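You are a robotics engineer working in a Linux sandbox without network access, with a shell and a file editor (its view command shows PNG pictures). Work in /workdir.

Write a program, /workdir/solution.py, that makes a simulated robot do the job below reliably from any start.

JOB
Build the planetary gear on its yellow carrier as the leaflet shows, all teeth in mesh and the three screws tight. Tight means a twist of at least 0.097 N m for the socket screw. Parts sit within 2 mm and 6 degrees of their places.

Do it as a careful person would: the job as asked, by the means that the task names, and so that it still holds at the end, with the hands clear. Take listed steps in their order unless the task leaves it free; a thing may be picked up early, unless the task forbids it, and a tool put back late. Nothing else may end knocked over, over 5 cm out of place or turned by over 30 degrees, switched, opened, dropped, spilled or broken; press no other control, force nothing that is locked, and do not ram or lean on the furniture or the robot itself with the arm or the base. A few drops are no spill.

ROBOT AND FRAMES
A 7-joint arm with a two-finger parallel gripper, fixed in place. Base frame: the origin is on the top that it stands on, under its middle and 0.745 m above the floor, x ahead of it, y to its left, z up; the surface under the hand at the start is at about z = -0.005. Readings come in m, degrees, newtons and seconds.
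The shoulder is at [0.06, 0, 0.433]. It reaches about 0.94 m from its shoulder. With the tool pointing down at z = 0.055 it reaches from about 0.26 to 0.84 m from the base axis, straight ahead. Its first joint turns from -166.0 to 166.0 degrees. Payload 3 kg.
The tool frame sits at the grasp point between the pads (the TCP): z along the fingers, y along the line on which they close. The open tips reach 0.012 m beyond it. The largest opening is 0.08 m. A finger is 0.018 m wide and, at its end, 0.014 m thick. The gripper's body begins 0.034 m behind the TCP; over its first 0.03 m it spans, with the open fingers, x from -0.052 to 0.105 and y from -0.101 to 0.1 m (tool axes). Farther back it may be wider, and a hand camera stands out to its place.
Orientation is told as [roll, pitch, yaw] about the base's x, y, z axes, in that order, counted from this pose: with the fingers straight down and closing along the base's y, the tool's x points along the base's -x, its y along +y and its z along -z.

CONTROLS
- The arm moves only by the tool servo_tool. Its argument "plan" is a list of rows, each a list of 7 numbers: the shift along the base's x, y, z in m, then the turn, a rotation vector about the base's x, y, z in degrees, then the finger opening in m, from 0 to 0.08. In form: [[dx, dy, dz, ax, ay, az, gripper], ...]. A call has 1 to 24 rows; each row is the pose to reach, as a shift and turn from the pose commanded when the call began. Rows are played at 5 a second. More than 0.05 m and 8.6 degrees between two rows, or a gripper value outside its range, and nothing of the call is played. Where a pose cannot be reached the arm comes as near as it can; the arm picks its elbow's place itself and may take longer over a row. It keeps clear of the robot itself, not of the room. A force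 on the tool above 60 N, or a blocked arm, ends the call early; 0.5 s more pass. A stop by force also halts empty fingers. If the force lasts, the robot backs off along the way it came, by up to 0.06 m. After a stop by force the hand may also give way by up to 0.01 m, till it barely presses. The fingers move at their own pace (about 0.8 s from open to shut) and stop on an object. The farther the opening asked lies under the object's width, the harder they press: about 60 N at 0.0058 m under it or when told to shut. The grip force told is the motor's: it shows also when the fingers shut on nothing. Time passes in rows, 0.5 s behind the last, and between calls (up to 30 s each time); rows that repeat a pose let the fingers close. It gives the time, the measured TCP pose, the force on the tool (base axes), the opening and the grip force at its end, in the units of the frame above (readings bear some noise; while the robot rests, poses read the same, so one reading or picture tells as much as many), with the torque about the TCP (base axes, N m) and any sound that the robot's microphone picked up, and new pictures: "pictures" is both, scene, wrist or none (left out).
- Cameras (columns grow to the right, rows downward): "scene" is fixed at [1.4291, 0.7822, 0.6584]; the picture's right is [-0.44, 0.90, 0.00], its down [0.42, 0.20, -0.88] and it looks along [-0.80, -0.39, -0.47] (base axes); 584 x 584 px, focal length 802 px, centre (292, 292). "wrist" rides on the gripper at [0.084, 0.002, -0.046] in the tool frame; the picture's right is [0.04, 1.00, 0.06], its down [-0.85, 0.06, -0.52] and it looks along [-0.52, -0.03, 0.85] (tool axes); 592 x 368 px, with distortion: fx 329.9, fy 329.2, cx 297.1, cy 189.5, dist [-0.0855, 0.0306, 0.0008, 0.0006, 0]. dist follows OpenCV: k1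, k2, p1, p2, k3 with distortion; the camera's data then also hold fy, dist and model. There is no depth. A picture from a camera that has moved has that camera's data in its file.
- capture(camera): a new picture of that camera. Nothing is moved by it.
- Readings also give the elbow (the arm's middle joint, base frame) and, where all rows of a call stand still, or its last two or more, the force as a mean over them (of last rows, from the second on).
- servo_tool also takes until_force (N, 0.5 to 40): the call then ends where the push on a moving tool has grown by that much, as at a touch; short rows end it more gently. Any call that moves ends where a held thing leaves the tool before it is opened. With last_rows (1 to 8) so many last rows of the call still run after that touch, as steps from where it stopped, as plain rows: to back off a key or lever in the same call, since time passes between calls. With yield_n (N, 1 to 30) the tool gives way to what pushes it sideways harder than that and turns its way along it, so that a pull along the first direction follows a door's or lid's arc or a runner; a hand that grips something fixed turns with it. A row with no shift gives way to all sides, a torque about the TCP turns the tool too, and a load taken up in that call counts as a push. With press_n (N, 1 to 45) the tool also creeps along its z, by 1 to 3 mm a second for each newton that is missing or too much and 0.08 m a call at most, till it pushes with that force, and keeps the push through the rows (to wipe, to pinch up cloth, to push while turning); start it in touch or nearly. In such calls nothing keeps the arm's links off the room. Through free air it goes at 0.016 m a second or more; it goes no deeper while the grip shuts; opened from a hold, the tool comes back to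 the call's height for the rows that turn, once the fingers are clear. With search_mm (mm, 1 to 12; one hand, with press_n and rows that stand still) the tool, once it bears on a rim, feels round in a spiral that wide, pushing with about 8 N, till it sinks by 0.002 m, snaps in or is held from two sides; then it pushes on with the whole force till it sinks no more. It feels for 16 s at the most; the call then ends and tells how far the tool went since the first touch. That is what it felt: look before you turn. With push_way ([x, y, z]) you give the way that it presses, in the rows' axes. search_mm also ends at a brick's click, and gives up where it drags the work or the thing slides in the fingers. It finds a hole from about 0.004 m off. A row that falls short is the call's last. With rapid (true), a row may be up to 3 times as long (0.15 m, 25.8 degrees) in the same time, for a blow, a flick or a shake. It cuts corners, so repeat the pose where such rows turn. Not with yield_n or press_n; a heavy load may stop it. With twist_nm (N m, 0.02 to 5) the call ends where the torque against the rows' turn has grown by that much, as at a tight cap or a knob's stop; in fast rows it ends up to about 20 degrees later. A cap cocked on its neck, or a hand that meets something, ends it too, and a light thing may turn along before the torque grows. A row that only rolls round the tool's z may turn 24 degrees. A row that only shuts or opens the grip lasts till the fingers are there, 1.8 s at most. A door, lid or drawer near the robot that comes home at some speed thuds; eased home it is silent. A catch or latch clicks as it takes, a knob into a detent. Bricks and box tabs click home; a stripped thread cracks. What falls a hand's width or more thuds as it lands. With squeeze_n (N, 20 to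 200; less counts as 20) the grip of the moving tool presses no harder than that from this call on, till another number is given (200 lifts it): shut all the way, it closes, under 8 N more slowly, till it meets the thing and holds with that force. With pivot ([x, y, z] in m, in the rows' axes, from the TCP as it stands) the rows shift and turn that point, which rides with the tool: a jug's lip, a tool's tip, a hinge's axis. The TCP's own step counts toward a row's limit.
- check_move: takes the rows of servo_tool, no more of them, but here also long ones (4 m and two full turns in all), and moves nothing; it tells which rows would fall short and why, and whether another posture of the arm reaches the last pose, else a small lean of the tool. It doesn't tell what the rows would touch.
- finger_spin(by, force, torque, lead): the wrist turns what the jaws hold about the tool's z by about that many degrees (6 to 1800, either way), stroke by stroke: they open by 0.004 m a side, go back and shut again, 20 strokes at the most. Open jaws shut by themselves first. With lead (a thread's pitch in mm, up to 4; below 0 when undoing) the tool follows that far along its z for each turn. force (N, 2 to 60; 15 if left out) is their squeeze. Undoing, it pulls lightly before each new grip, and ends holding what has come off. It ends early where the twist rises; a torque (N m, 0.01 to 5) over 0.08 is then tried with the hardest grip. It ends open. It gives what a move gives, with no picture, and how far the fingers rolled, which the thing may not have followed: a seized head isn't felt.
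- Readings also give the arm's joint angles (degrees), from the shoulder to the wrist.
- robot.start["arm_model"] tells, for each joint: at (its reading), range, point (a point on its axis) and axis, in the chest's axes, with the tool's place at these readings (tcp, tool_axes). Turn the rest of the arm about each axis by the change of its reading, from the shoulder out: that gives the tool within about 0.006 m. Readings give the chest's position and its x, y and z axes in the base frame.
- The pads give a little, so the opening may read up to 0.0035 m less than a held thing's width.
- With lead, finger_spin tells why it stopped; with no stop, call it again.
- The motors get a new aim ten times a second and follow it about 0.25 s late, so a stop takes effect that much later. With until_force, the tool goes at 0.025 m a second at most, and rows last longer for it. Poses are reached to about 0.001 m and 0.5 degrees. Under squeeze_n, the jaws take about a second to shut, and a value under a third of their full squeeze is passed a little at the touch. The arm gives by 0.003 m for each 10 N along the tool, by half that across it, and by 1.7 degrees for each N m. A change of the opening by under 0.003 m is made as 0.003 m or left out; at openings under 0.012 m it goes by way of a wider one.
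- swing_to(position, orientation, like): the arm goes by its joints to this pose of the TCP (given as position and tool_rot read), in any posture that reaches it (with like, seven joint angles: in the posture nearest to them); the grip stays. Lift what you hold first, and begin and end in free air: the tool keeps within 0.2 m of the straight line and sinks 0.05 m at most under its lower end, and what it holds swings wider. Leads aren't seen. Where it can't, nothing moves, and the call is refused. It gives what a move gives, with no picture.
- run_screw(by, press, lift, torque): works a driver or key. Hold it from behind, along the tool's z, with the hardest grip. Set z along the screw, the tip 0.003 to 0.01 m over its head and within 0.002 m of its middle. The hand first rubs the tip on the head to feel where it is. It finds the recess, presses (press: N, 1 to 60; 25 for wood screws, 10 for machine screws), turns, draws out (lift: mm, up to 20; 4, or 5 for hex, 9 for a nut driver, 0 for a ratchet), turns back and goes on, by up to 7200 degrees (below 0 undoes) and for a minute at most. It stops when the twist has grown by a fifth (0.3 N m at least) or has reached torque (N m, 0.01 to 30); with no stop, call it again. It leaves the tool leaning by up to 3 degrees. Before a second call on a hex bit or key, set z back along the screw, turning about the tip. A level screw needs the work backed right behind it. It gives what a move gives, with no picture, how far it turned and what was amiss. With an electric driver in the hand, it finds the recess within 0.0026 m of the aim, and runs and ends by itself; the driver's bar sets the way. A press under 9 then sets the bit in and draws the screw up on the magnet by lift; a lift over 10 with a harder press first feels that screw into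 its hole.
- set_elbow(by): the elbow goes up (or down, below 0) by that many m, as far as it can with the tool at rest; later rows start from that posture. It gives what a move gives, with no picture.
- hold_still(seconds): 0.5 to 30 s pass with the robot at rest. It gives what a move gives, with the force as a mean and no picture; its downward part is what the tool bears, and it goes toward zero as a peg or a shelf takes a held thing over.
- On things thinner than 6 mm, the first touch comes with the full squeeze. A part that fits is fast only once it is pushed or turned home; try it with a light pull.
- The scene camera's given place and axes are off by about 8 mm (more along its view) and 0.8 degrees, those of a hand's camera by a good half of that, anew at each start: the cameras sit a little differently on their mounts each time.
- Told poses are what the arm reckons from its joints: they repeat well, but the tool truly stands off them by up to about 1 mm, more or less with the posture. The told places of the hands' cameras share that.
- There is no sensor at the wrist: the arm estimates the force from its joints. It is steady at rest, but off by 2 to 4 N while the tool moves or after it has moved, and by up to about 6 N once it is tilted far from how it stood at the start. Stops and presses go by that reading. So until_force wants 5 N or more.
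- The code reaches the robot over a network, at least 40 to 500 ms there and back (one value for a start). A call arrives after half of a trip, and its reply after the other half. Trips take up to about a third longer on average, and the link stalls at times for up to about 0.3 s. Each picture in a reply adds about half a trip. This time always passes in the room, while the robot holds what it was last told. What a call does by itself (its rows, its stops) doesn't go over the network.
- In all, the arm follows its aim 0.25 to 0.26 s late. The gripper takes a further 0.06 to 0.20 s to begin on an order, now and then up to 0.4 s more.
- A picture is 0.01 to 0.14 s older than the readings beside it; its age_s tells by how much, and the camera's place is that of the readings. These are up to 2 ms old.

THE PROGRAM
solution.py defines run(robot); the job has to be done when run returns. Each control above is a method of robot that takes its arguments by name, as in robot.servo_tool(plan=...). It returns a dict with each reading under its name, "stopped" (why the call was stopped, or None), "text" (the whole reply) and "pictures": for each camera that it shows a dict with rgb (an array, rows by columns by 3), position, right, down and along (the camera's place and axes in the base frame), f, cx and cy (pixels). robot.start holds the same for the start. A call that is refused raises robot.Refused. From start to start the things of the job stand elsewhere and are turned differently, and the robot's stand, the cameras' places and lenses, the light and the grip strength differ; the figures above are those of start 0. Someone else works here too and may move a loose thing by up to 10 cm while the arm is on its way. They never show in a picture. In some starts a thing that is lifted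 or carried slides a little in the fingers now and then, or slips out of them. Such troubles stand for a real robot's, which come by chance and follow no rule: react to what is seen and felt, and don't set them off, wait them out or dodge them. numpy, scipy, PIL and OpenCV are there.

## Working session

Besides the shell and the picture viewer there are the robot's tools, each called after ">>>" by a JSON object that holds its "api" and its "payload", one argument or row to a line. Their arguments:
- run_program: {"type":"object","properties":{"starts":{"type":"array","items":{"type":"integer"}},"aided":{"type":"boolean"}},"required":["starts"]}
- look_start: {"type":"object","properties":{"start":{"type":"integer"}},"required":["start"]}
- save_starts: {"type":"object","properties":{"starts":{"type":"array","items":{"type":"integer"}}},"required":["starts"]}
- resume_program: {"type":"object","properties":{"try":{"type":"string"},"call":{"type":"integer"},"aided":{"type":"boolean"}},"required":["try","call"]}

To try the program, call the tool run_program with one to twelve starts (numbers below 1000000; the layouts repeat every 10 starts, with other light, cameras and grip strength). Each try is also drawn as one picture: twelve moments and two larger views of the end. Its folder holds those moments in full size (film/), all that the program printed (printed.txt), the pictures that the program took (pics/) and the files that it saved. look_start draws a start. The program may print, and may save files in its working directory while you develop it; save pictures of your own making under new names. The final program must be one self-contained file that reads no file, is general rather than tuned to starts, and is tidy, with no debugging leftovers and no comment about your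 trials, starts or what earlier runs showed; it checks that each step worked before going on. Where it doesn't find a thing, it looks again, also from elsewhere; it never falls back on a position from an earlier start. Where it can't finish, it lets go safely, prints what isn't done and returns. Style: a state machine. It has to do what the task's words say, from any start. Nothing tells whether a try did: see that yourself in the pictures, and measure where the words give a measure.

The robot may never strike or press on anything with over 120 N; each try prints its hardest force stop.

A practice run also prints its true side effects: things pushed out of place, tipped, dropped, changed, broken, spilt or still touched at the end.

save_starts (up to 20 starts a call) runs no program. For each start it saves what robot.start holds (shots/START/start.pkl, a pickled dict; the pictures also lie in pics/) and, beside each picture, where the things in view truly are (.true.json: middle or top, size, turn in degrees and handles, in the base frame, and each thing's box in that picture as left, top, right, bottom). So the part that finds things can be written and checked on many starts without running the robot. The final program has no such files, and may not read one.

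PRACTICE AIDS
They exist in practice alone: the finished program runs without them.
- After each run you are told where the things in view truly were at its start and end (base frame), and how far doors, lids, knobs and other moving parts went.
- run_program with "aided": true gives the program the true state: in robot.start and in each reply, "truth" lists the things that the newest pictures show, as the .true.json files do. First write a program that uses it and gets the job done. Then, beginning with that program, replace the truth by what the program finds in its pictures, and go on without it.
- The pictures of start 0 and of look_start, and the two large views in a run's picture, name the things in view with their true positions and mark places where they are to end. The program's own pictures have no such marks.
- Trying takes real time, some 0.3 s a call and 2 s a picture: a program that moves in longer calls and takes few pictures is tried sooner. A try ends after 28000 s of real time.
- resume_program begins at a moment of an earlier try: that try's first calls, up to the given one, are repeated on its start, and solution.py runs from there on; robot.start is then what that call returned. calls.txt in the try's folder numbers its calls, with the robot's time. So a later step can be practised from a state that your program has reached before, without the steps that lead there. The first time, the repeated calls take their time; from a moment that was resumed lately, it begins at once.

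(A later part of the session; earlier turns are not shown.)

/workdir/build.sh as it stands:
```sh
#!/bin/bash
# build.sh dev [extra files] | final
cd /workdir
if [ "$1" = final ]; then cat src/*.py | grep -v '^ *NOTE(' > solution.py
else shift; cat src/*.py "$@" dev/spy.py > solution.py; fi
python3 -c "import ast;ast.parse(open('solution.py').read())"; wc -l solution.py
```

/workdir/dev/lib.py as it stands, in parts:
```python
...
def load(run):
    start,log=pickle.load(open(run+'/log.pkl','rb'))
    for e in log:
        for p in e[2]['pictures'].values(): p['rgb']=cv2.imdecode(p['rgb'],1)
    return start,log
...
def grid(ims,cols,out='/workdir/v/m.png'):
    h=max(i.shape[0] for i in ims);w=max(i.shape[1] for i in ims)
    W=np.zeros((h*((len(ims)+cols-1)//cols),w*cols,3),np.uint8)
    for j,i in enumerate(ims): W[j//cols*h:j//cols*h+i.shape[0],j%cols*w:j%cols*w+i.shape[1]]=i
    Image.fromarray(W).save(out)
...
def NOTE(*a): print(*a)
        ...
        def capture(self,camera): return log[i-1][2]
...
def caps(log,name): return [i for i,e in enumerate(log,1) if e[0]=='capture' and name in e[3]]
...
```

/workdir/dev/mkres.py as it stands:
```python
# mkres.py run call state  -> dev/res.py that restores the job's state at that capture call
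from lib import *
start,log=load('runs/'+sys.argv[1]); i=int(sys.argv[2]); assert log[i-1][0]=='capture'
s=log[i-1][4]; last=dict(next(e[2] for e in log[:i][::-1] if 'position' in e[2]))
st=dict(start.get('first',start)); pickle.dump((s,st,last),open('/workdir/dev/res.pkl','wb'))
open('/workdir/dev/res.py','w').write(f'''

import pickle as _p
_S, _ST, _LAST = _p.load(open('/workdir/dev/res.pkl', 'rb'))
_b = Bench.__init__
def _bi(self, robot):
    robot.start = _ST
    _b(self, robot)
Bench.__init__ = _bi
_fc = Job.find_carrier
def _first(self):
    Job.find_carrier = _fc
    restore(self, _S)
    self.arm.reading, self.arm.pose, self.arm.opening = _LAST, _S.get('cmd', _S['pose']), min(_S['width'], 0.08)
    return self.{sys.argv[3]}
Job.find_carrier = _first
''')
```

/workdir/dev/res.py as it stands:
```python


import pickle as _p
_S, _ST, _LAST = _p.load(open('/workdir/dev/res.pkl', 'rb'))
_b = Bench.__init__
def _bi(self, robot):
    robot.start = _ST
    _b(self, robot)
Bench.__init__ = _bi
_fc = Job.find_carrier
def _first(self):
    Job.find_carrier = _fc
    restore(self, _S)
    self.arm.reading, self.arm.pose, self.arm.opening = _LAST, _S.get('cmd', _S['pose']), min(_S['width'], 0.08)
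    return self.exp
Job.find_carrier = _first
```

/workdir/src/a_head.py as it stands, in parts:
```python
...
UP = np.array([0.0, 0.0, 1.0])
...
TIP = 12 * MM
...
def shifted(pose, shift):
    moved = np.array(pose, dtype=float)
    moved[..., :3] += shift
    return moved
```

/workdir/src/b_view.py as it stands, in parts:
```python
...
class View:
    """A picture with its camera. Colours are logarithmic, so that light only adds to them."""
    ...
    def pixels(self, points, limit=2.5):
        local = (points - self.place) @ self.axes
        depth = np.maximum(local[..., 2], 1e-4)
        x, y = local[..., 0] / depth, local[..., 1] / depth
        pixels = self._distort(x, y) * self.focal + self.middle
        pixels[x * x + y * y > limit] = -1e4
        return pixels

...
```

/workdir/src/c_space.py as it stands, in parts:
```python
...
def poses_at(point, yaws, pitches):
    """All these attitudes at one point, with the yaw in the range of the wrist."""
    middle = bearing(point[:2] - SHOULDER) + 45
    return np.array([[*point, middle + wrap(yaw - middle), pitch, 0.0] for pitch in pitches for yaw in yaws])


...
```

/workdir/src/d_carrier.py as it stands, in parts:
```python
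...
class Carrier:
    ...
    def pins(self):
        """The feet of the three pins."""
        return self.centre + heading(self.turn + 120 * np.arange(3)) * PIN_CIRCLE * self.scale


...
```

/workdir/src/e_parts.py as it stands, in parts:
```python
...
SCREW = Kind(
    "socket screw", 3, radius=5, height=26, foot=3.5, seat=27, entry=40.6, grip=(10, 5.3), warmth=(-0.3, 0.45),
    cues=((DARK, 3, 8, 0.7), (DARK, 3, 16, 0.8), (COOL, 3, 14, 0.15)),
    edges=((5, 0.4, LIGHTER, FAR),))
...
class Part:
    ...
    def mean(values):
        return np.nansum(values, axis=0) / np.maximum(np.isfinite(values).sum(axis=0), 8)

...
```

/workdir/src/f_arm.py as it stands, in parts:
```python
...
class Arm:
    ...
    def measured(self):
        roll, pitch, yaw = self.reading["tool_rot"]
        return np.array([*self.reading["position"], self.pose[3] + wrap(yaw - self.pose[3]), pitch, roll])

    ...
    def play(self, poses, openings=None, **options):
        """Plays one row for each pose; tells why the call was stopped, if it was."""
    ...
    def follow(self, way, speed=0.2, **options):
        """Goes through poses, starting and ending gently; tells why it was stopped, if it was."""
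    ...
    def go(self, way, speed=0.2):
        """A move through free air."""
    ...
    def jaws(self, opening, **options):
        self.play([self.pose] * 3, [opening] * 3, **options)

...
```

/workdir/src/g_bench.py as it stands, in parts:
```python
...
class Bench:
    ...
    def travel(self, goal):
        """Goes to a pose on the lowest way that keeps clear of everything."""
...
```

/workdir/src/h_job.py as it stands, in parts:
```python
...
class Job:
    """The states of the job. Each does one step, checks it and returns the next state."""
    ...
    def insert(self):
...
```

```bash
cd /workdir && cat runs/011_start0/notes.txt | cut -c1-330; cd dev; python3 - <<'E'
from lib import *
start,log=load('/workdir/runs/011_start0')
for i,(n,kw,r,st,tag) in enumerate(log,1):
    if 'position' in r: print(i,r['time'],r['position'],r['tool_rot'],r['contact_force'],r['opening'],r['joint angles'],(r['stopped'] or '')[:30])
E
```

```text
5 turned [ 0.1033 -0.0172 0.7581 0.2395 0.4 0. ] 0.0092 [('sun gear', [0.437, 0.258, 0.053], 171.0), ('keeper p', [0.44, 0.25, 0.062], -159.0), ('socket s', [0.459, 0.286, 0.055], -20.0), ('socket s', [0.401, 0.264, 0.061], 77.0), ('planet c', [0.437, 0.258, 0.025], -159.0)]
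8 turned [ 0.2033 -0.2172 0.6581 0.4395 0.4 0. ] 0.0089 [('sun gear', [0.437, 0.258, 0.053], 171.0), ('keeper p', [0.44, 0.25, 0.062], -159.0), ('socket s', [0.459, 0.286, 0.055], -19.0), ('socket s', [0.401, 0.264, 0.061], 12.0), ('planet c', [0.437, 0.258, 0.025], -159.0)]
11 turned [ 0.2033 -0.0172 0.7581 -0.0605 0.2 0. ] 0.0089 [('sun gear', [0.437, 0.258, 0.053], 171.0), ('keeper p', [0.44, 0.25, 0.062], -159.0), ('socket s', [0.459, 0.286, 0.055], -18.0), ('socket s', [0.401, 0.264, 0.061], -54.0), ('planet c', [0.437, 0.258, 0.025], -159.0)]
12 ! run stopped in row 1: the force on the tool passed its limit at 60 N (the {}
14 turned [-0.8967 2.483 0.7581 0.0395 0.3 -0.1 ] 0.0089 [('sun gear', [0.438, 0.258, 0.053], 171.0), ('keeper p', [0.441, 0.25, 0.062], -159.0), ('socket s', [0.46, 0.287, 0.055], -17.0), ('socket s', [0.402, 0.265, 0.061], -116.0), ('planet c', [0.438, 0.259, 0.025], -159.0)]
17 turned [-0.9967 2.583 0.7581 0.3395 0.4 0. ] 0.0089 [('sun gear', [0.439, 0.258, 0.053], 172.0), ('keeper p', [0.442, 0.25, 0.062], -158.0), ('socket s', [0.461, 0.286, 0.055], -16.0), ('socket s', [0.403, 0.264, 0.06], -178.0), ('planet c', [0.439, 0.258, 0.025], -159.0)]
20 turned [-0.1967 -0.9172 0.3581 0.2395 0.3 -0.1 ] 0.0086 [('sun gear', [0.434, 0.241, 0.053], 149.0), ('keeper p', [0.434, 0.232, 0.062], 178.0), ('socket s', [0.466, 0.258, 0.055], -39.0), ('socket s', [0.404, 0.26, 0.06], 117.0), ('planet c', [0.434, 0.241, 0.025], 178.0)]
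23 turned [-1.397 -1.817 0.6581 0.2395 0.2 -0.3 ] 0.0092 [('sun gear', [0.433, 0.241, 0.053], 149.0), ('keeper p', [0.432, 0.232, 0.062], 178.0), ('socket s', [0.464, 0.258, 0.055], -38.0), ('socket s', [0.402, 0.26, 0.06], 119.0), ('planet c', [0.432, 0.242, 0.025], 178.0)]
24 cpu 1
2 938.2 [0.4012, 0.2629, 0.1071] [-0.3, 0.4, -9.3] [0.0, -2.0, 2.0] 0.0516 [37.1, 25.3, 0.4, 146.8, -0.8, 8.5, 47.4] 
3 940.6 [0.4014, 0.2637, 0.0726] [-0.3, 0.4, -9.3] [-0.6, -1.2, 3.6] 0.0157 [37.3, 31.9, 0.2, 144.3, -0.7, 4.3, 47.4] 
4 943.7 [0.4012, 0.2637, 0.0726] [0.0, 0.4, -41.0] [-0.7, -2.4, 4.6] 0.0092 [41.7, 32.0, -1.2, 144.1, 14.5, 4.1, 67.2] 
6 945.0 [0.4009, 0.2636, 0.0725] [0.0, 0.4, -41.1] [0.2, -2.7, 3.7] 0.0151 [41.7, 32.0, -1.2, 144.2, 14.5, 4.0, 67.3] 
7 948.3 [0.4013, 0.2635, 0.0725] [0.0, 0.4, -40.8] [-0.5, -2.6, 3.7] 0.0089 [41.9, 32.0, -1.3, 144.1, 15.6, 4.1, 66.1] 
9 950.1 [0.4011, 0.263, 0.0724] [0.0, 0.4, -40.8] [-1.1, -2.1, 3.8] 0.0159 [42.0, 32.0, -1.4, 144.2, 15.6, 4.0, 66.1] 
10 953.4 [0.4013, 0.2637, 0.0726] [0.0, 0.2, -41.3] [0.3, -2.1, 4.9] 0.0089 [41.7, 32.0, -1.4, 144.2, 13.0, 3.9, 68.8] 
12 954.6 [0.4001, 0.263, 0.0727] [-0.3, 0.2, -41.5] [0.7, -1.3, 1.1] 0.0159 [41.9, 31.9, -1.5, 144.3, 13.1, 4.3, 68.9] stopped in row 1: the force on
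13 958.8 [0.4002, 0.2662, 0.0726] [-0.1, 0.3, -41.2] [0.0, 7.1, 0.5] 0.0089 [42.3, 32.0, -1.5, 144.0, 14.5, 4.2, 67.8] 
15 961.0 [0.4002, 0.2662, 0.0726] [0.0, 0.3, -41.2] [-1.0, -0.3, -0.5] 0.0159 [42.3, 32.1, -1.5, 144.0, 14.6, 4.2, 67.7] 
16 964.2 [0.4001, 0.2663, 0.0726] [0.0, 0.4, -40.9] [-0.5, 7.6, -0.2] 0.0089 [42.6, 32.1, -1.5, 143.9, 15.7, 4.2, 66.5] 
18 965.9 [0.4001, 0.2662, 0.0726] [0.0, 0.3, -40.9] [-0.7, -2.0, 0.4] 0.0151 [42.7, 32.1, -1.6, 143.9, 15.7, 4.3, 66.6] 
19 969.2 [0.4009, 0.2628, 0.0722] [-0.1, 0.3, -41.0] [0.5, -0.8, 0.3] 0.0086 [42.8, 32.0, -1.8, 144.1, 16.8, 4.2, 65.5] 
21 970.6 [0.4011, 0.2634, 0.0724] [0.0, 0.1, -41.1] [3.5, -0.4, 0.3] 0.0162 [43.2, 32.1, -2.1, 144.0, 16.8, 4.1, 65.7] 
22 973.6 [0.3997, 0.2619, 0.0725] [-0.3, 0.2, -41.0] [0.6, -5.7, 0.7] 0.0092 [43.5, 31.9, -2.3, 144.2, 17.9, 4.4, 64.8] 
24 975.3 [0.3997, 0.262, 0.0725] [-0.3, 0.2, -40.9] [-1.1, -2.0, 0.0] 0.0151 [43.5, 31.9, -2.3, 144.2, 17.9, 4.3, 64.7] 
```

```bash
cd /workdir/dev; python3 - <<'E'
from lib import *
start,log=load('/workdir/runs/011_start0')
for i in (12,13,19):
    n,kw,r,st,tag=log[i-1]
    print(i,np.array(kw['plan']).round(4).tolist())
    print(r['text'][:700].split('joint angles')[0])
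E
cat ../runs/004_start0/solution.py | grep -n -B14 -A6 finger_spin | cut -c1-200; cut -c1-420 ../runs/004_start0/printed.txt | tail -12
```

```text
12 [[0.0, 0.0, 0.0, 0.0, 0.0, 0.0, 0.0155]]
time: 954.6
position: [0.4001, 0.263, 0.0727]
tool_rot: [-0.3, 0.2, -41.5]
contact_force: [0.7, -1.3, 1.1]
mean force: [-1.33, -2.96, 6.75]
wrist_torque: [0.06, -0.03, 0.06]
opening: 0.0159
finger_force: 0.1

13 [[0.0, 0.0, 0.0, 0.0, 0.0, 21.3333, 0.0155], [0.0, 0.0, 0.0, 0.0, 0.0, 42.6667, 0.0155], [0.0, 0.0, 0.0, 0.0, 0.0, 64.0, 0.0155], [0.0, 0.0, 0.0, 0.0, 0.0, 64.0, 0.0155], [0.0, 0.0, 0.0, 0.0, 0.0, 64.0, 0.0], [0.0, 0.0, 0.0, 0.0, 0.0, 42.6667, 0.0], [0.0, 0.0, 0.0, 0.0, 0.0, 21.3333, 0.0], [0.0, 0.0, 0.0, 0.0, 0.0, 0.0, 0.0], [0.0, 0.0, 0.0, 0.0, 0.0, 0.0, 0.0], [0.0, 0.0, 0.0, 0.0, 0.0, 0.0, 0.0]]
time: 958.8
position: [0.4002, 0.2662, 0.0726]
tool_rot: [-0.1, 0.3, -41.2]
contact_force: [0.0, 7.1, 0.5]
mean force: [-0.14, 7.21, 0.65]
wrist_torque: [0.19, -0.05, 0.26]
opening: 0.0089
finger_force: 60.1

19 [[0.0, 0.0, 0.0, 0.0, 0.0, 21.3333, 0.0155], [0.0, 0.0, 0.0, 0.0, 0.0, 42.6667, 0.0155], [0.0, 0.0, 0.0, 0.0, 0.0, 64.0, 0.0155], [0.0, 0.0, 0.0, 0.0, 0.0, 64.0, 0.0155], [0.0, 0.0, 0.0, 0.0, 0.0, 64.0, 0.0], [0.0, 0.0, 0.0, 0.0, 0.0, 42.6667, 0.0], [0.0, 0.0, 0.0, 0.0, 0.0, 21.3333, 0.0], [0.0, 0.0, 0.0, 0.0, 0.0, 0.0, 0.0], [0.0, 0.0, 0.0, 0.0, 0.0, 0.0, 0.0], [0.0, 0.0, 0.0, 0.0, 0.0, 0.0, 0.0]]
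time: 969.2
position: [0.4009, 0.2628, 0.0722]
tool_rot: [-0.1, 0.3, -41.0]
contact_force: [0.5, -0.8, 0.3]
mean force: [1.04, -0.82, 0.95]
wrist_torque: [0.14, -0.23, 0.48]
opening: 0.0086
finger_force: 60.5

38-    x.go(S+[0,0,0.05])
39-    for k in range(3): x.go(tag='zero')
40-    for k in range(4): x.go(d=[0.0003,0,0],tag='x')
41-    for k in range(4): x.go(d=[-0.0003,0,0],tag='-x')
42-    for k in range(4): x.go(d=[0,0,-0.005],tag='-z')
43-    x.go(S+[0,0,0.012-0.006],step=0.01,pic='grasp')
44-    x.go(g=0,pic='grasp',squeeze_n=30)
45-    x.go(d=[0,0,0.04],step=0.008,pic='held')
46-    x.go(d=[0,0,0.11])
47-    x.go([0.3,0.35,0.18],[0,0,100])
48-    P=np.array([0.45832,0.28350,0.054])
49-    x.go(P+[0,0,0.04],[0,0,51],pic='held')
50-    x.go(P+[0,0,0.006],step=0.003,until_force=6,pic='in')
51-    x.go(tag='zero')
52:    x.call('finger_spin',by=360,lead=1.0,torque=0.15)
53-    x.go(pic='spin')
54-    for k in range(3):
55:        x.call('finger_spin',by=1800,lead=1.0,torque=0.15)
56-        x.go(pic='spin')
57-    x.go(d=[0,0,0.03],pic='done')
58-    x.save()
held 45.6 [0.4583, 0.2833, 0.0942] [-0.  -0.2  0.2] [0.1, -0.1, 51.0] [-1.9, 0.7, -0.4] [-0.27, -0.41, 0.1] 0.0092 33.2 None {}
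in 47.9 [0.4579, 0.2834, 0.0782] [-0.4 -0.1 18.2] [0.0, -0.1, 51.0] [2.2, -1.2, 0.9] [-0.14, 0.15, 0.13] 0.0089 32.6 stopped in row 7: the force on the tool changed by as much as was asked; the commanded pose now lies on the row's line, as far along as the tool got {'stopped in row 7': "the force on the tool changed by as much as was asked; the commanded pose now lies on the row's line, as far along as the tool got"}
zero 48.8 [0.4579, 0.2834, 0.0782] [0. 0. 0.] [0.0, -0.1, 51.0] [2.1, -1.4, 0.9] [-0.12, 0.13, 0.13] 0.0089 32.4 None {'mean force': [2.21, -1.3, 0.94]}
finger_spin 76.0 [0.458, 0.2836, 0.0765] [ 0.1  0.2 -1.7] [-0.1, -0.3, 50.4] [1.0, 0.2, -1.3] [-0.3, 0.22, 0.1] 0.0162 0.1 None {'mean force': [0.98, 0.29, -1.32], 'fingers rolled': 360.0, 'strokes': 4}
spin 77.2 [0.4579, 0.2836, 0.0765] [-0.1  0.   0. ] [-0.1, -0.3, 50.5] [1.1, 0.2, -1.4] [-0.29, 0.23, 0.13] 0.0089 39.1 None {'mean force': [1.0, 0.24, -1.33]}
finger_spin 136.9 [0.4582, 0.2837, 0.0734] [ 0.2  0.1 -3.1] [-0.2, 0.7, -111.0] [0.2, -1.1, -1.3] [0.0, 0.0, 0.2] 0.0162 0.0 None {'mean force': [0.3, -0.96, -1.06], 'fingers rolled': 1060.0, 'strokes': 7}
spin 138.3 [0.4582, 0.2838, 0.0734] [0.  0.1 0. ] [-0.2, 0.7, -111.0] [0.2, -0.9, -1.1] [-0.04, -0.02, 0.22] 0.0089 38.8 None {'mean force': [0.19, -1.02, -1.04]}
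finger_spin 201.2 [0.4583, 0.2836, 0.0709] [ 0.1 -0.1 -2.5] [0.8, -0.3, 38.0] [0.5, -1.1, 0.2] [0.05, 0.15, 0.12] 0.0162 0.1 the twist at the wrist rose to the torque asked for {'mean force': [0.58, -1.25, 0.07], 'fingers rolled': 724.0, 'strokes': 7}
spin 202.4 [0.4583, 0.2836, 0.0709] [0. 0. 0.] [0.7, -0.3, 38.0] [0.8, -1.3, 0.0] [0.03, 0.16, 0.08] 0.0092 37.3 None {'mean force': [0.66, -1.22, 0.09]}
finger_spin 213.8 [0.4584, 0.2836, 0.0707] [ 0.1  0.  -0.2] [0.5, -0.3, 34.9] [-0.7, -0.9, 0.5] [-0.01, 0.04, 0.11] 0.0162 0.1 the twist at the wrist rose to the torque asked for {'mean force': [-0.83, -0.61, 0.38], 'fingers rolled': 2.0, 'strokes': 2}
spin 215.0 [0.4584, 0.2836, 0.0707] [0. 0. 0.] [0.5, -0.3, 35.0] [-0.8, -0.8, 0.7] [0.0, 0.04, 0.14] 0.0092 36.4 None {'mean force': [-0.7, -0.71, 0.42]}
done 216.0 [0.4564, 0.2822, 0.0916] [-2.  -1.4 -9.1] [0.5, 0.0, 35.0] [0.4, -3.4, -23.6] [0.12, 0.18, 0.07] 0.0092 36.4 None {}
```

```bash
cd /workdir; python3 - <<'E'
import sys; sys.path.insert(0,'dev')
from lib import *
start,log=load('/workdir/runs/011_start0')
for t in log[4][2]['truth']:
    if t['name'][:8] in ('socket s','keeper p','planet c','hex key') or 'key' in t['name']: print(t)
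print(log[4][2]['text'][:300])
E
cat > dev/exp.py <<'E'


def exp(self):
    arm, bench = self.arm, self.bench
    sweep = 28
    face = bench.carrier.pins()[self.number] + UP * (SCREW.entry * bench.unit + TIP)
    middle = np.array([*face, arm.pose[3], 0, 0])
    def turned(pose, a): return pose + np.array([0, 0, 0, a, 0, 0])
    def tr(tag):
        r = self.robot.capture(camera='scene')
        NOTE(tag, [(t['name'][:8], t['centre'], t['yaw']) for t in r['truth'] if t['name'][:8] in ('planet c', 'socket s') and t['centre'][0] > .3])
    def off(): return (arm.measured - middle) * [1000, 1000, 1000, 1, 1, 1]
    arm.opening = 0.016
    bench.travel(shifted(middle, UP * 0.035))
    for a in (0, -30, 30):
        arm.go([turned(shifted(middle, UP * 0.006), a)], 0.05)
        s = arm.follow([turned(shifted(middle, -UP * 0.004), a)], 0.01, until_force=6)
        NOTE('touch', a, bool(s), off(), arm.force)
        arm.go([turned(shifted(middle, UP * 0.006), a)], 0.05)
    arm.go([turned(shifted(middle, UP * 0.008), sweep)], 0.05)
    tr('start')
    for stroke in range(45):
        r = arm.reading = self.robot.finger_spin(by=2 * sweep, lead=1.0, torque=0.15)
        NOTE('spin', stroke, r['time'], off(), r['opening'], r['contact_force'], r['wrist_torque'][2], r.get('fingers rolled'), r.get('strokes'), r['joint angles'][::2])
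        if stroke % 6 == 0 or r['stopped']: tr('truth')
        if r['stopped'] or abs(off()[3] - sweep) > 6: break
    for T in (0.2, 0.25, 0.3, 0.4):
        if off()[3] < -15:
            arm.pose = arm.measured; arm.opening = arm.width
            arm.go([turned(arm.pose, 20 - off()[3])])
        r = arm.reading = self.robot.finger_spin(by=12, lead=1.0, torque=T)
        NOTE('tight', T, r['time'], off(), r['opening'], r['contact_force'], r['wrist_torque'][2], r.get('fingers rolled'), r.get('strokes'), r['stopped'])
        tr('truth')
Job.exp = exp
E
python3 dev/mkres.py 009_start0 618 exp; ./build.sh dev dev/res.py dev/exp.py
```

```text
{'name': 'keeper plate', 'centre': [0.44, 0.25, 0.062], 'size': [0.087, 0.079, 0.023], 'yaw': -159.0, 'tilt': 0, 'foot_top_z': [0.051, 0.074]}
{'name': 'socket screw', 'centre': [0.459, 0.286, 0.055], 'size': [0.01, 0.01, 0.023], 'yaw': -20.0, 'tilt': 0, 'foot_top_z': [0.043, 0.067]}
{'name': 'socket screw', 'centre': [0.401, 0.264, 0.061], 'size': [0.01, 0.01, 0.023], 'yaw': 77.0, 'tilt': 0, 'foot_top_z': [0.049, 0.073]}
{'name': 'socket screw', 'centre': [0.015, 0.35, 0.015], 'size': [0.01, 0.01, 0.023], 'yaw': 59.0, 'tilt': 0, 'foot_top_z': [0.003, 0.027]}
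{'name': 'planet carrier', 'centre': [0.437, 0.258, 0.025], 'size': [0.161, 0.161, 0.06], 'yaw': -159.0, 'tilt': 0, 'foot_top_z': [-0.005, 0.055]}
taken
1447 solution.py
```

>>> {"api": "resume_program", "payload": {
  "try": "009_start0",
  "call": 619,
  "aided": true
}}

```text
start 0: the program ran to its end; ended at 988 s after 25 calls; force stops 0; side effects: none; picture: runs/012_start0/film.png
truly, at the start (base frame, m): thrust washer middle [0.55, 0.44, 0.015], turned 29.0 degrees; thrust washer middle [0.555, 0.387, 0.015], turned -167.0 degrees; thrust washer middle [0.56, 0.333, 0.015], turned 165.0 degrees; needle bearing middle [0.615, 0.455, 0.014], turned 150.0 degrees; needle bearing middle [0.617, 0.409, 0.014], turned 81.0 degrees; needle bearing middle [0.624, 0.326, 0.014], turned -177.0 degrees; planet gear middle [0.661, 0.454, 0.014], turned -62.0 degrees; planet gear middle [0.68, 0.4, 0.014], turned -21.0 degrees; planet gear middle [0.667, 0.338, 0.014], turned 127.0 degrees; spacer collar middle [0.736, 0.46, 0.017], turned -174.0 degrees; spacer collar middle [0.742, 0.406, 0.017], turned -89.0 degrees; spacer collar middle [0.747, 0.353, 0.017], turned 156.0 degrees; thrust button middle [0.577, 0.196, -0.001], turned -170.0 degrees; sun gear middle [0.663, 0.203, 0.028], turned 165.0 degrees; ring gear middle [0.216, 0.34, 0.008], turned -161.0 degrees; keeper plate middle [0.226, 0.187, 0.007], turned -178.0 degrees
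truly, at the end (base frame, m): thrust washer middle [0.46, 0.286, 0.018], turned 13.0 degrees; thrust washer middle [0.45, 0.225, 0.018], turned 168.0 degrees; planet gear middle [0.46, 0.285, 0.031], turned -46.0 degrees; planet gear middle [0.45, 0.224, 0.031], turned -69.0 degrees; planet gear middle [0.402, 0.264, 0.031], turned 169.0 degrees; spacer collar middle [0.45, 0.225, 0.046], turned -70.0 degrees; spacer collar middle [0.402, 0.264, 0.046], turned -92.0 degrees; spacer collar middle [0.46, 0.286, 0.046], turned 145.0 degrees; sun gear middle [0.437, 0.258, 0.053], turned 171.0 degrees; ring gear middle [0.438, 0.258, 0.029], turned 175.0 degrees; keeper plate middle [0.44, 0.25, 0.062], turned -159.0 degrees; socket screw middle [0.459, 0.286, 0.055], turned -20.0 degrees; socket screw middle [0.401, 0.264, 0.061], turned 34.0 degrees; socket screw middle [0.015, 0.35, 0.015], turned 59.0 degrees; planet carrier middle [0.437, 0.258, 0.025], turned -159.0 degrees; leaflet middle [0.445, -0.02, 0.121], turned 159.0 degrees
```

```bash
cd /workdir; cut -c1-260 runs/012_start0/notes.txt
```

```text
4 touch 0 True [ 0.5033 -0.1172 1.658 -0.0605 0.5 -0.4 ] [-0.4 -1.3 0.9]
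7 touch -30 True [ 0.2033 -0.3172 1.758 -29.76 0.6 -0.3 ] [ 0.1 -0.1 1.1]
10 touch 30 True [ 0.2033 0.0828 1.558 30.14 0.5 -0.2 ] [ 0.2 -1.7 3. ]
13 start [('socket s', [0.459, 0.286, 0.055], -20.0), ('socket s', [0.401, 0.264, 0.061], 141.0), ('planet c', [0.437, 0.258, 0.025], -159.0)]
14 ! run {'fingers rolled': 56.0, 'strokes': 1}
14 spin 0 961.0 [ 0.4033 -0.1172 7.658 -27.96 0.1 -0.2 ] 0.0175 [0.5, -0.2, -0.5] 0.21 56.0 1 [44.0, -2.8, 16.9, 61.9]
15 truth [('socket s', [0.459, 0.286, 0.055], -20.0), ('socket s', [0.401, 0.264, 0.061], 86.0), ('planet c', [0.437, 0.258, 0.025], -159.0)]
17 ! run {'fingers rolled': 12.0, 'strokes': 1}
17 tight 0.2 969.0 [ 0.6033 -0.0172 7.958 7.939 0. -0.5 ] 0.0162 [-0.8, 0.1, 0.2] -0.02 12.0 1 None
18 truth [('socket s', [0.459, 0.286, 0.055], -20.0), ('socket s', [0.401, 0.264, 0.061], 72.0), ('planet c', [0.437, 0.258, 0.025], -159.0)]
19 ! run {'fingers rolled': 12.0, 'strokes': 1}
19 tight 0.25 974.6 [ 0.6033 -0.1172 7.858 -3.76 -0.1 -0.3 ] 0.0162 [0.3, -0.9, 0.1] 0.11 12.0 1 None
20 truth [('socket s', [0.459, 0.286, 0.055], -20.0), ('socket s', [0.401, 0.264, 0.061], 59.0), ('planet c', [0.437, 0.258, 0.025], -159.0)]
21 ! run {'fingers rolled': 12.0, 'strokes': 1}
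21 tight 0.3 980.1 [ 0.6033 -0.2172 7.858 -15.96 -0.2 -0.2 ] 0.0173 [-0.2, -0.3, 0.1] 0.15 12.0 1 None
22 truth [('socket s', [0.459, 0.286, 0.055], -20.0), ('socket s', [0.401, 0.264, 0.061], 46.0), ('planet c', [0.437, 0.258, 0.025], -159.0)]
24 ! run {'fingers rolled': 12.0, 'strokes': 1}
24 tight 0.4 987.8 [-0.4967 -0.3172 7.258 7.84 -0.2 -0.2 ] 0.0159 [1.0, -0.8, 0.0] 0.21 12.0 1 None
25 truth [('socket s', [0.459, 0.286, 0.055], -20.0), ('socket s', [0.401, 0.264, 0.061], 34.0), ('planet c', [0.437, 0.258, 0.025], -159.0)]
25 cpu 0
```

```bash
cd /workdir; for r in runs/006_* runs/008* runs/009*; do echo $r $(stat -c %y $r/solution.py $r/log.pkl $r/film.png | cut -c12-19) $(ls -t --time-style=full-iso -l $r/pics | sed -n '2p;$p' | awk '{print substr($7,1,8)}'); done; python3 - <<'E'
import sys; sys.path.insert(0,'dev')
import pickle
for r in ('009_start0','009_start8'):
    start,log=pickle.load(open('/workdir/runs/'+r+'/log.pkl','rb'))
    print(r,log[0][2]['real'],log[-1][2]['real'])
    k=None;t=0
    for e in log:
        t=e[2].get('time',t)
        if e[0]=='capture' and (e[4]['kind'],e[4]['number'])!=k:
            k=(e[4]['kind'],e[4]['number']); print('  ',k,t,round(e[2]['real']-log[0][2]['real']))
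E
```

```text
runs/006_start1 08:06:38 08:07:15 00:00:00 00:00:00 00:00:00
runs/006_start10 08:06:15 08:06:52 00:00:00 00:00:00 00:00:00
runs/006_start2 08:06:36 08:07:10 00:00:00 00:00:00 00:00:00
runs/006_start3 08:06:00 08:06:37 00:00:00 00:00:00 00:00:00
runs/006_start4 08:05:59 08:06:37 00:00:00 00:00:00 00:00:00
runs/006_start5 08:06:20 08:06:56 00:00:00 00:00:00 00:00:00
runs/006_start6 08:06:00 08:06:41 00:00:00 00:00:00 00:00:00
runs/006_start7 08:06:01 08:06:36 00:00:00 00:00:00 00:00:00
runs/006_start8 08:06:18 08:06:57 00:00:00 00:00:00 00:00:00
runs/006_start9 08:06:17 08:06:55 00:00:00 00:00:00 00:00:00
runs/008_start0 08:23:59 08:37:28 00:00:00 00:00:00 00:00:00
runs/008_start8 08:24:04 08:29:33 00:00:00 00:00:00 00:00:00
runs/009_start0 08:39:33 09:36:48 00:00:00 00:00:00 00:00:00
runs/009_start8 08:39:33 08:51:40 00:00:00 00:00:00 00:00:00Traceback (most recent call last):
  File "<stdin>", line 5, in <module>
KeyError: 'real'
```

```bash
cd /workdir; cat > dev/exp.py <<'E'


def exp(self):
    arm, bench = self.arm, self.bench
    sweep = 28
    face = bench.carrier.pins()[self.number] + UP * (SCREW.entry * bench.unit + TIP)
    middle = np.array([*face, arm.pose[3], 0, 0])
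    def turned(pose, angles): return pose + np.outer(angles, [0, 0, 0, 1, 0, 0])
    def tr(tag):
        r = self.robot.capture(camera='scene')
        NOTE(tag, [(t['name'][:8], t['centre'], t['yaw']) for t in r['truth'] if t['name'][:8] in ('planet c', 'socket s') and t['centre'][0] > .3])
    def off(): return (arm.measured - middle) * [1000, 1000, 1000, 1, 1, 1]
    wide = arm.opening = 0.015
    bench.travel(shifted(middle, UP * 0.02))
    s = arm.follow([shifted(middle, -UP * 0.004)], 0.02, until_force=6)
    NOTE('touch', bool(s), off(), arm.force)
    middle[2] = arm.measured[2]
    stand = shifted(middle, UP * 0.0017)
    arm.go([shifted(stand, UP * 0.003), stand], 0.02)
    NOTE('stand', off())
    for pair in range(16):
        rows = turned(stand, np.tile([-1, 1, 3, 3, 3, 1, -1, -3, -3, -3], 2) * sweep / 3)
        arm.play(rows, np.tile([wide] * 4 + [0] * 5 + [wide], 2), squeeze_n=20)
        NOTE('pair', pair, arm.reading['time'], off(), arm.width)
        if pair % 4 == 3: tr('truth')
    def spin(T, by):
        arm.go(turned(stand, [sweep]))
        r = arm.reading = self.robot.finger_spin(by=by, lead=1.0, torque=T)
        NOTE('spin', T, r['time'], off(), r['opening'], r['contact_force'], r['wrist_torque'][2], r.get('fingers rolled'), r.get('strokes'), r['stopped'])
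        arm.pose = arm.measured
        tr('truth')
        return r
    for stroke in range(12):
        if spin(0.15, 2 * sweep)['stopped']: break
    for T in (0.2, 0.25, 0.3, 0.4):
        spin(T, 10)
    arm.go([shifted(stand, UP * 0.012)], 0.03)
    arm.jaws(0)
    s = arm.follow([stand], 0.02, until_force=6)
    NOTE('head', bool(s), off(), arm.force)
    arm.go([shifted(stand, UP * 0.03)], 0.03)
Job.exp = exp
E
./build.sh dev dev/res.py dev/exp.py
```

```text
1455 solution.py
```

>>> {"api": "resume_program", "payload": {
  "try": "009_start0",
  "call": 619,
  "aided": true
}}

```text
start 0: the program ran to its end; ended at 1190 s after 67 calls; force stops 0; side effects: none; picture: runs/013_start0/film.png
truly, at the start (base frame, m): thrust washer middle [0.55, 0.44, 0.015], turned 29.0 degrees; thrust washer middle [0.555, 0.387, 0.015], turned -167.0 degrees; thrust washer middle [0.56, 0.333, 0.015], turned 165.0 degrees; needle bearing middle [0.615, 0.455, 0.014], turned 150.0 degrees; needle bearing middle [0.617, 0.409, 0.014], turned 81.0 degrees; needle bearing middle [0.624, 0.326, 0.014], turned -177.0 degrees; planet gear middle [0.661, 0.454, 0.014], turned -62.0 degrees; planet gear middle [0.68, 0.4, 0.014], turned -21.0 degrees; planet gear middle [0.667, 0.338, 0.014], turned 127.0 degrees; spacer collar middle [0.736, 0.46, 0.017], turned -174.0 degrees; spacer collar middle [0.742, 0.406, 0.017], turned -89.0 degrees; spacer collar middle [0.747, 0.353, 0.017], turned 156.0 degrees; thrust button middle [0.577, 0.196, -0.001], turned -170.0 degrees; sun gear middle [0.663, 0.203, 0.028], turned 165.0 degrees; ring gear middle [0.216, 0.34, 0.008], turned -161.0 degrees; keeper plate middle [0.226, 0.187, 0.007], turned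 -178.0 degrees
truly, at the end (base frame, m): thrust washer middle [0.46, 0.286, 0.018], turned 13.0 degrees; thrust washer middle [0.45, 0.225, 0.018], turned 168.0 degrees; planet gear middle [0.46, 0.285, 0.031], turned -46.0 degrees; planet gear middle [0.45, 0.225, 0.031], turned -69.0 degrees; planet gear middle [0.402, 0.264, 0.031], turned 169.0 degrees; spacer collar middle [0.45, 0.225, 0.046], turned -70.0 degrees; spacer collar middle [0.402, 0.264, 0.046], turned -92.0 degrees; spacer collar middle [0.46, 0.286, 0.046], turned 145.0 degrees; sun gear middle [0.437, 0.258, 0.053], turned 171.0 degrees; ring gear middle [0.438, 0.258, 0.029], turned 175.0 degrees; keeper plate middle [0.44, 0.25, 0.062], turned -159.0 degrees; socket screw middle [0.459, 0.286, 0.055], turned -20.0 degrees; socket screw middle [0.401, 0.264, 0.055], turned 102.0 degrees; socket screw middle [0.015, 0.35, 0.015], turned 59.0 degrees; planet carrier middle [0.437, 0.258, 0.025], turned -159.0 degrees; leaflet middle [0.445, -0.02, 0.121], turned 159.0 degrees
```

```bash
cd /workdir; grep -v '! ' runs/013_start0/notes.txt | sed "s/('socket s', //g; s/('planet c', //" | cut -c1-200
```

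```text
3 touch True [ 0.5033 0.3828 1.658 -0.0605 0.1 -0.1 ] [-0.5 -0.6 2.3]
4 stand [ 0.3033 0.0828 1.7 -0.0605 0.1 -0.1 ]
5 pair 0 948.4 [ 0.2033 -0.0172 2. -27.76 0.2 -0.3 ] 0.0154
6 pair 1 955.4 [ 0.3033 -0.1172 1.2 -27.96 0.2 -0.2 ] 0.0154
7 pair 2 962.0 [ 0.5033 -0.2172 1.4 -27.76 0.5 -0.3 ] 0.0151
8 pair 3 968.9 [ 0.0033 -0.2172 0.9 -27.96 0.2 -0.2 ] 0.0149
9 truth [[0.459, 0.286, 0.055], -20.0), [0.401, 0.264, 0.06], 50.0), [0.437, 0.258, 0.025], -159.0)]
10 pair 4 976.0 [ 0.0033 -0.3172 0.9 -28.16 0.4 0. ] 0.0149
11 pair 5 982.9 [ 0.1033 -0.3172 1.1 -27.96 0.2 -0.4 ] 0.0151
12 pair 6 989.8 [ 0.4033 -0.5172 0.9 -27.76 0.3 0. ] 0.0154
13 pair 7 997.0 [ 0.1033 -0.3172 1.1 -28.06 0.2 -0.1 ] 0.0146
14 truth [[0.459, 0.286, 0.055], -20.0), [0.401, 0.264, 0.059], -43.0), [0.437, 0.258, 0.025], -159.0)]
15 pair 8 1003.9 [ 0.2033 -0.4172 1. -28.06 0.3 -0.2 ] 0.0146
16 pair 9 1010.4 [ 0.1033 -0.3172 1.3 -27.86 0.4 -0.1 ] 0.0154
17 pair 10 1017.2 [ 0.5033 -0.5172 1.4 -27.86 0.4 -0.1 ] 0.0154
18 pair 11 1024.1 [ 0.4033 -0.1172 2.3 -27.76 0.4 -0.4 ] 0.0151
19 truth [[0.459, 0.286, 0.055], -20.0), [0.401, 0.264, 0.057], -134.0), [0.437, 0.258, 0.025], -159.0)]
20 pair 12 1031.0 [ 0.3033 -0.5172 1.5 -27.86 0.5 -0.1 ] 0.0151
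21 pair 13 1038.1 [ 0.3033 -0.1172 2.1 -27.76 0.4 -0.4 ] 0.0151
22 pair 14 1045.2 [ 0.1033 -0.1172 1.4 -27.86 0.2 -0.3 ] 0.0151
23 pair 15 1052.4 [ 0.2033 -0.2172 1.8 -27.76 0.2 -0.4 ] 0.0154
24 truth [[0.459, 0.286, 0.055], -20.0), [0.401, 0.264, 0.056], 135.0), [0.437, 0.258, 0.025], -159.0)]
26 spin 0.15 1061.3 [ 0.1033 -0.2172 1.5 -27.96 -0.1 -0.6 ] 0.0175 [-1.0, -2.2, -0.2] 0.1 56.0 1 None
27 truth [[0.459, 0.286, 0.055], -20.0), [0.401, 0.264, 0.056], 78.0), [0.437, 0.258, 0.025], -159.0)]
29 spin 0.15 1070.2 [ 0.1033 -0.2172 1.2 -27.96 0.1 0. ] 0.0178 [-1.9, -1.4, 0.0] 0.02 56.0 1 None
30 truth [[0.459, 0.286, 0.055], -20.0), [0.401, 0.264, 0.056], 22.0), [0.437, 0.258, 0.025], -159.0)]
32 spin 0.15 1079.1 [ 0.2033 -0.1172 1.4 -27.86 0.1 0. ] 0.0173 [1.0, -0.3, -1.2] 0.09 56.0 1 None
33 truth [[0.459, 0.286, 0.055], -20.0), [0.401, 0.264, 0.055], -34.0), [0.437, 0.258, 0.025], -159.0)]
35 spin 0.15 1088.2 [ -0.2967 0.1828 1.5 -28.06 0. 0. ] 0.0175 [0.3, -1.1, -0.1] -0.02 56.0 1 None
36 truth [[0.459, 0.286, 0.055], -20.0), [0.401, 0.264, 0.055], -89.0), [0.437, 0.258, 0.025], -159.0)]
38 spin 0.15 1097.1 [ 0.1033 -0.3172 1.8 -27.86 -0.1 0.2 ] 0.0162 [0.6, -1.7, 0.8] 0.01 56.0 1 None
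39 truth [[0.459, 0.286, 0.055], -20.0), [0.401, 0.264, 0.055], -145.0), [0.437, 0.258, 0.025], -159.0)]
41 spin 0.15 1106.6 [ 0.3033 -0.2172 1.9 -28.26 0.1 -0.2 ] 0.0162 [-0.6, 0.1, -0.2] -0.08 56.0 1 None
42 truth [[0.459, 0.286, 0.055], -20.0), [0.401, 0.264, 0.055], 159.0), [0.437, 0.258, 0.025], -159.0)]
44 spin 0.15 1116.4 [ 0.1033 -0.3172 1.7 -27.76 -0.1 0.2 ] 0.017 [-0.2, -0.2, -1.5] -0.02 56.0 1 None
45 truth [[0.459, 0.286, 0.055], -20.0), [0.401, 0.264, 0.055], 119.0), [0.437, 0.258, 0.025], -159.0)]
47 spin 0.15 1127.1 [ 0.1033 -0.4172 1.7 -27.96 0.1 0. ] 0.0173 [-0.8, -1.1, -1.3] 0.04 56.0 1 None
48 truth [[0.459, 0.286, 0.055], -20.0), [0.401, 0.264, 0.055], 118.0), [0.437, 0.258, 0.025], -159.0)]
50 spin 0.15 1141.1 [ 0.3033 -0.3172 1.5 16.64 0.1 0. ] 0.0162 [-0.1, -0.8, 0.4] 0.16 2.0 2 the twist at the wrist rose to the torque asked for
51 truth [[0.459, 0.286, 0.055], -20.0), [0.401, 0.264, 0.055], 111.0), [0.437, 0.258, 0.025], -159.0)]
53 spin 0.2 1154.7 [ 0.2033 -0.1172 1. 12.64 0. 0. ] 0.0162 [-0.7, -0.6, -0.6] 0.02 10.0 2 None
54 truth [[0.459, 0.286, 0.055], -20.0), [0.401, 0.264, 0.055], 109.0), [0.437, 0.258, 0.025], -159.0)]
56 spin 0.25 1168.5 [ 0.1033 -0.0172 2.4 9.54 0. 0. ] 0.0154 [-0.5, -1.4, 0.2] 0.06 10.0 2 None
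57 truth [[0.459, 0.286, 0.055], -20.0), [0.401, 0.264, 0.055], 102.0), [0.437, 0.258, 0.025], -159.0)]
59 spin 0.3 1175.4 [ 0.1033 -0.1172 2.1 18.14 -0.1 -0.1 ] 0.0165 [0.4, -1.4, 0.4] 0.11 10.0 1 None
60 truth [[0.459, 0.286, 0.055], -20.0), [0.401, 0.264, 0.055], 102.0), [0.437, 0.258, 0.025], -159.0)]
62 spin 0.4 1182.1 [-0.0967 -0.1172 1.8 18.04 0. -0.2 ] 0.0162 [0.0, -0.5, 0.6] 0.13 10.0 1 None
63 truth [[0.459, 0.286, 0.055], -20.0), [0.401, 0.264, 0.055], 102.0), [0.437, 0.258, 0.025], -159.0)]
66 head True [-0.0967 0.0828 6.3 -0.0605 0.1 0.2 ] [-1.1 -2.4 1.5]
67 cpu 1
```

```bash
cd /workdir; cat > dev/exp.py <<'E'


def exp(self):
    arm, bench = self.arm, self.bench
    face = bench.carrier.pins()[0] + UP * (SCREW.entry * bench.unit + TIP)
    middle = poses_at(face, [bench.carrier.turn], [0])[0]
    if abs(middle[3] - arm.pose[3]) > 90: middle[3] -= 180 * np.sign(middle[3] - arm.pose[3])
    def turned(pose, angles): return pose + np.outer(angles, [0, 0, 0, 1, 0, 0])
    def tr():
        r = self.robot.capture(camera='scene')
        return [t['yaw'] for t in r['truth'] if t['name'][:8] in ('planet c', 'socket s') and t['centre'][0] > .42]
    def off(): return (arm.measured - middle) * [1000, 1000, 1000, 1, 1, 1]
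    def tq(n, s=0.5): return [self.robot.hold_still(seconds=s)['wrist_torque'][2] for _ in range(n)]
    wide = arm.opening = 0.015
    bench.travel(shifted(middle, UP * 0.03))
    s = arm.follow([shifted(middle, -UP * 0.004)], 0.02, until_force=6)
    NOTE('touch', bool(s), off(), arm.force)
    middle[2] = arm.measured[2]
    stand = shifted(middle, UP * 0.0017)
    arm.go([shifted(stand, UP * 0.003), stand], 0.02)
    NOTE('short', tq(6), 'long', tq(3, 2))
    def stroke(a, b, n=4, sq=200):
        arm.go(turned(stand, [a]))
        arm.play(turned(stand, [a, a, (a + b) / 2, b, b, b]), [0] * 6, squeeze_n=sq)
        c = [arm.reading['wrist_torque'][2]] + tq(n); w = arm.width; y = off()[3]; ff = arm.reading['finger_force']
        arm.play([arm.pose], [wide])
        o = [arm.reading['wrist_torque'][2]] + tq(n)
        NOTE('stroke', a, b, round(np.mean(c) - np.mean(o), 3), c, o, w, ff, round(y - off()[3], 2), tr())
    stroke(15, -15); stroke(15, -15); stroke(-15, 15, 1); stroke(20, -20, 4, 20)
    for k in range(5): stroke(3, -3)
    arm.go([shifted(stand, UP * 0.03)], 0.03)
Job.exp = exp
E
./build.sh dev dev/res.py dev/exp.py
```

```text
1445 solution.py
```

>>> {"api": "resume_program", "payload": {
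  "try": "009_start0",
  "call": 619,
  "aided": true
}}

```text
start 0: the program ran to its end; ended at 1084 s after 116 calls; force stops 0; side effects: none; picture: runs/014_start0/film.png
truly, at the start (base frame, m): thrust washer middle [0.55, 0.44, 0.015], turned 29.0 degrees; thrust washer middle [0.555, 0.387, 0.015], turned -167.0 degrees; thrust washer middle [0.56, 0.333, 0.015], turned 165.0 degrees; needle bearing middle [0.615, 0.455, 0.014], turned 150.0 degrees; needle bearing middle [0.617, 0.409, 0.014], turned 81.0 degrees; needle bearing middle [0.624, 0.326, 0.014], turned -177.0 degrees; planet gear middle [0.661, 0.454, 0.014], turned -62.0 degrees; planet gear middle [0.68, 0.4, 0.014], turned -21.0 degrees; planet gear middle [0.667, 0.338, 0.014], turned 127.0 degrees; spacer collar middle [0.736, 0.46, 0.017], turned -174.0 degrees; spacer collar middle [0.742, 0.406, 0.017], turned -89.0 degrees; spacer collar middle [0.747, 0.353, 0.017], turned 156.0 degrees; thrust button middle [0.577, 0.196, -0.001], turned -170.0 degrees; sun gear middle [0.663, 0.203, 0.028], turned 165.0 degrees; ring gear middle [0.216, 0.34, 0.008], turned -161.0 degrees; keeper plate middle [0.226, 0.187, 0.007], turned -178.0 degrees
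truly, at the end (base frame, m): planet gear middle [0.46, 0.285, 0.031], turned -46.0 degrees; planet gear middle [0.45, 0.225, 0.031], turned -69.0 degrees; planet gear middle [0.402, 0.264, 0.031], turned 169.0 degrees; spacer collar middle [0.45, 0.225, 0.046], turned -70.0 degrees; spacer collar middle [0.402, 0.264, 0.046], turned -93.0 degrees; spacer collar middle [0.46, 0.286, 0.046], turned 145.0 degrees; sun gear middle [0.438, 0.258, 0.053], turned 171.0 degrees; ring gear middle [0.438, 0.258, 0.029], turned 175.0 degrees; keeper plate middle [0.44, 0.25, 0.062], turned -159.0 degrees; socket screw middle [0.459, 0.286, 0.055], turned -28.0 degrees; socket screw middle [0.402, 0.264, 0.061], turned 141.0 degrees; socket screw middle [0.015, 0.35, 0.015], turned 59.0 degrees; planet carrier middle [0.437, 0.258, 0.025], turned -159.0 degrees; gear parts board middle [0.649, 0.397, 0.005], turned -174.0 degrees; leaflet middle [0.445, -0.02, 0.121], turned 159.0 degrees; hex key middle [0.037, 0.293, 0.061], turned -159.0 degrees
```

```bash
cd /workdir; grep -v '! ' runs/014_start0/notes.txt | cut -c1-200
```

```text
3 touch True [-0.3854 0.4386 1.758 -0.0605 0.3 -0.3 ] [ 1.3 -2.4 1.3]
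13 short [0.21, 0.2, 0.22, 0.21, 0.22, 0.21] long [0.22, 0.22, 0.21]
25 stroke 15 -15 0.13 [0.33, 0.34, 0.35, 0.34, 0.31] [0.2, 0.2, 0.2, 0.21, 0.21] 0.0089 59.6 0.4 [-23.0, -159.0]
37 stroke 15 -15 0.106 [0.32, 0.27, 0.13, 0.05, 0.08] [0.06, 0.07, 0.07, 0.06, 0.06] 0.0089 59.9 0.1 [-25.0, -159.0]
43 stroke -15 15 -0.035 [0.04, 0.02] [0.07, 0.06] 0.0084 60.5 -0.1 [-24.0, -159.0]
55 stroke 20 -20 0.0 [0.06, 0.15, 0.09, 0.14, 0.15] [0.12, 0.12, 0.12, 0.11, 0.12] 0.0097 17.4 0.0 [-24.0, -159.0]
67 stroke 3 -3 0.194 [0.25, 0.17, 0.12, 0.26, 0.26] [0.01, 0.02, 0.02, 0.02, 0.02] 0.0089 59.9 0.2 [-25.0, -159.0]
79 stroke 3 -3 0.088 [0.37, 0.22, 0.31, 0.3, 0.2] [0.19, 0.19, 0.2, 0.19, 0.19] 0.0089 59.3 0.4 [-26.0, -159.0]
91 stroke 3 -3 0.224 [0.32, 0.21, 0.2, 0.19, 0.28] [0.01, 0.02, 0.01, 0.02, 0.02] 0.0086 60.0 0.3 [-27.0, -159.0]
103 stroke 3 -3 0.094 [0.33, 0.25, 0.32, 0.36, 0.25] [0.21, 0.22, 0.21, 0.21, 0.19] 0.0089 60.0 0.4 [-28.0, -159.0]
115 stroke 3 -3 0.108 [0.35, 0.22, 0.2, 0.33, 0.19] [0.16, 0.15, 0.15, 0.14, 0.15] 0.0089 59.4 0.1 [-28.0, -159.0]
116 cpu 1
```

```bash
cd /workdir; python3 - <<'E'
import sys; sys.path.insert(0,'dev')
from lib import *
for k in range(10):
    seen={}
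    start,log=load(f'/workdir/runs/006_start{k or 10}')
    for e in [(0,0,start)]+log:
        for t in e[2].get('truth',[]):
            if t['name'] in('hex key',) or 'screw' in t['name'] or 'block' in t['name']: seen[t['name'],tuple(t['centre'])]=t
    print(k,[(t['name'][:7],t['centre'],round(np.hypot(t['centre'][0]-.06,t['centre'][1]),3),t['yaw'],t['size'] if 'key' in t['name'] else '') for t in seen.values() if 'socket' not in t['name']],[round(np.hypot(t['centre'][0]-.06,t['centre'][1]),3) for t in seen.values() if 'socket' in t['name']])
print([t for t in seen.values() if 'key' in t['name']])
start,log=load('/workdir/runs/009_start0')
key=np.array([0.037,0.293,0.061]); c=[]
for i in caps(log,'snap'):
    v=View(log[i-1][2]['pictures']['wrist']); p=v.pixels(np.array([key+UP*0.05,key-UP*0.04]))
    if (p>20).all() and (p<(570,350)).all(): c.append((np.linalg.norm(v.place-key),i))
c.sort(); print(c[:8])
grid([log[i-1][2]['pictures']['wrist']['rgb'] for _,i in c[:4]],2)
E
```

```text
0 [] []
1 [] []
2 [] []
3 [] []
4 [] []
5 [] []
6 [] []
7 [] []
8 [] []
9 [] []
[]
[(0.24993681201455697, 75), (0.38671856691914863, 12)]
```

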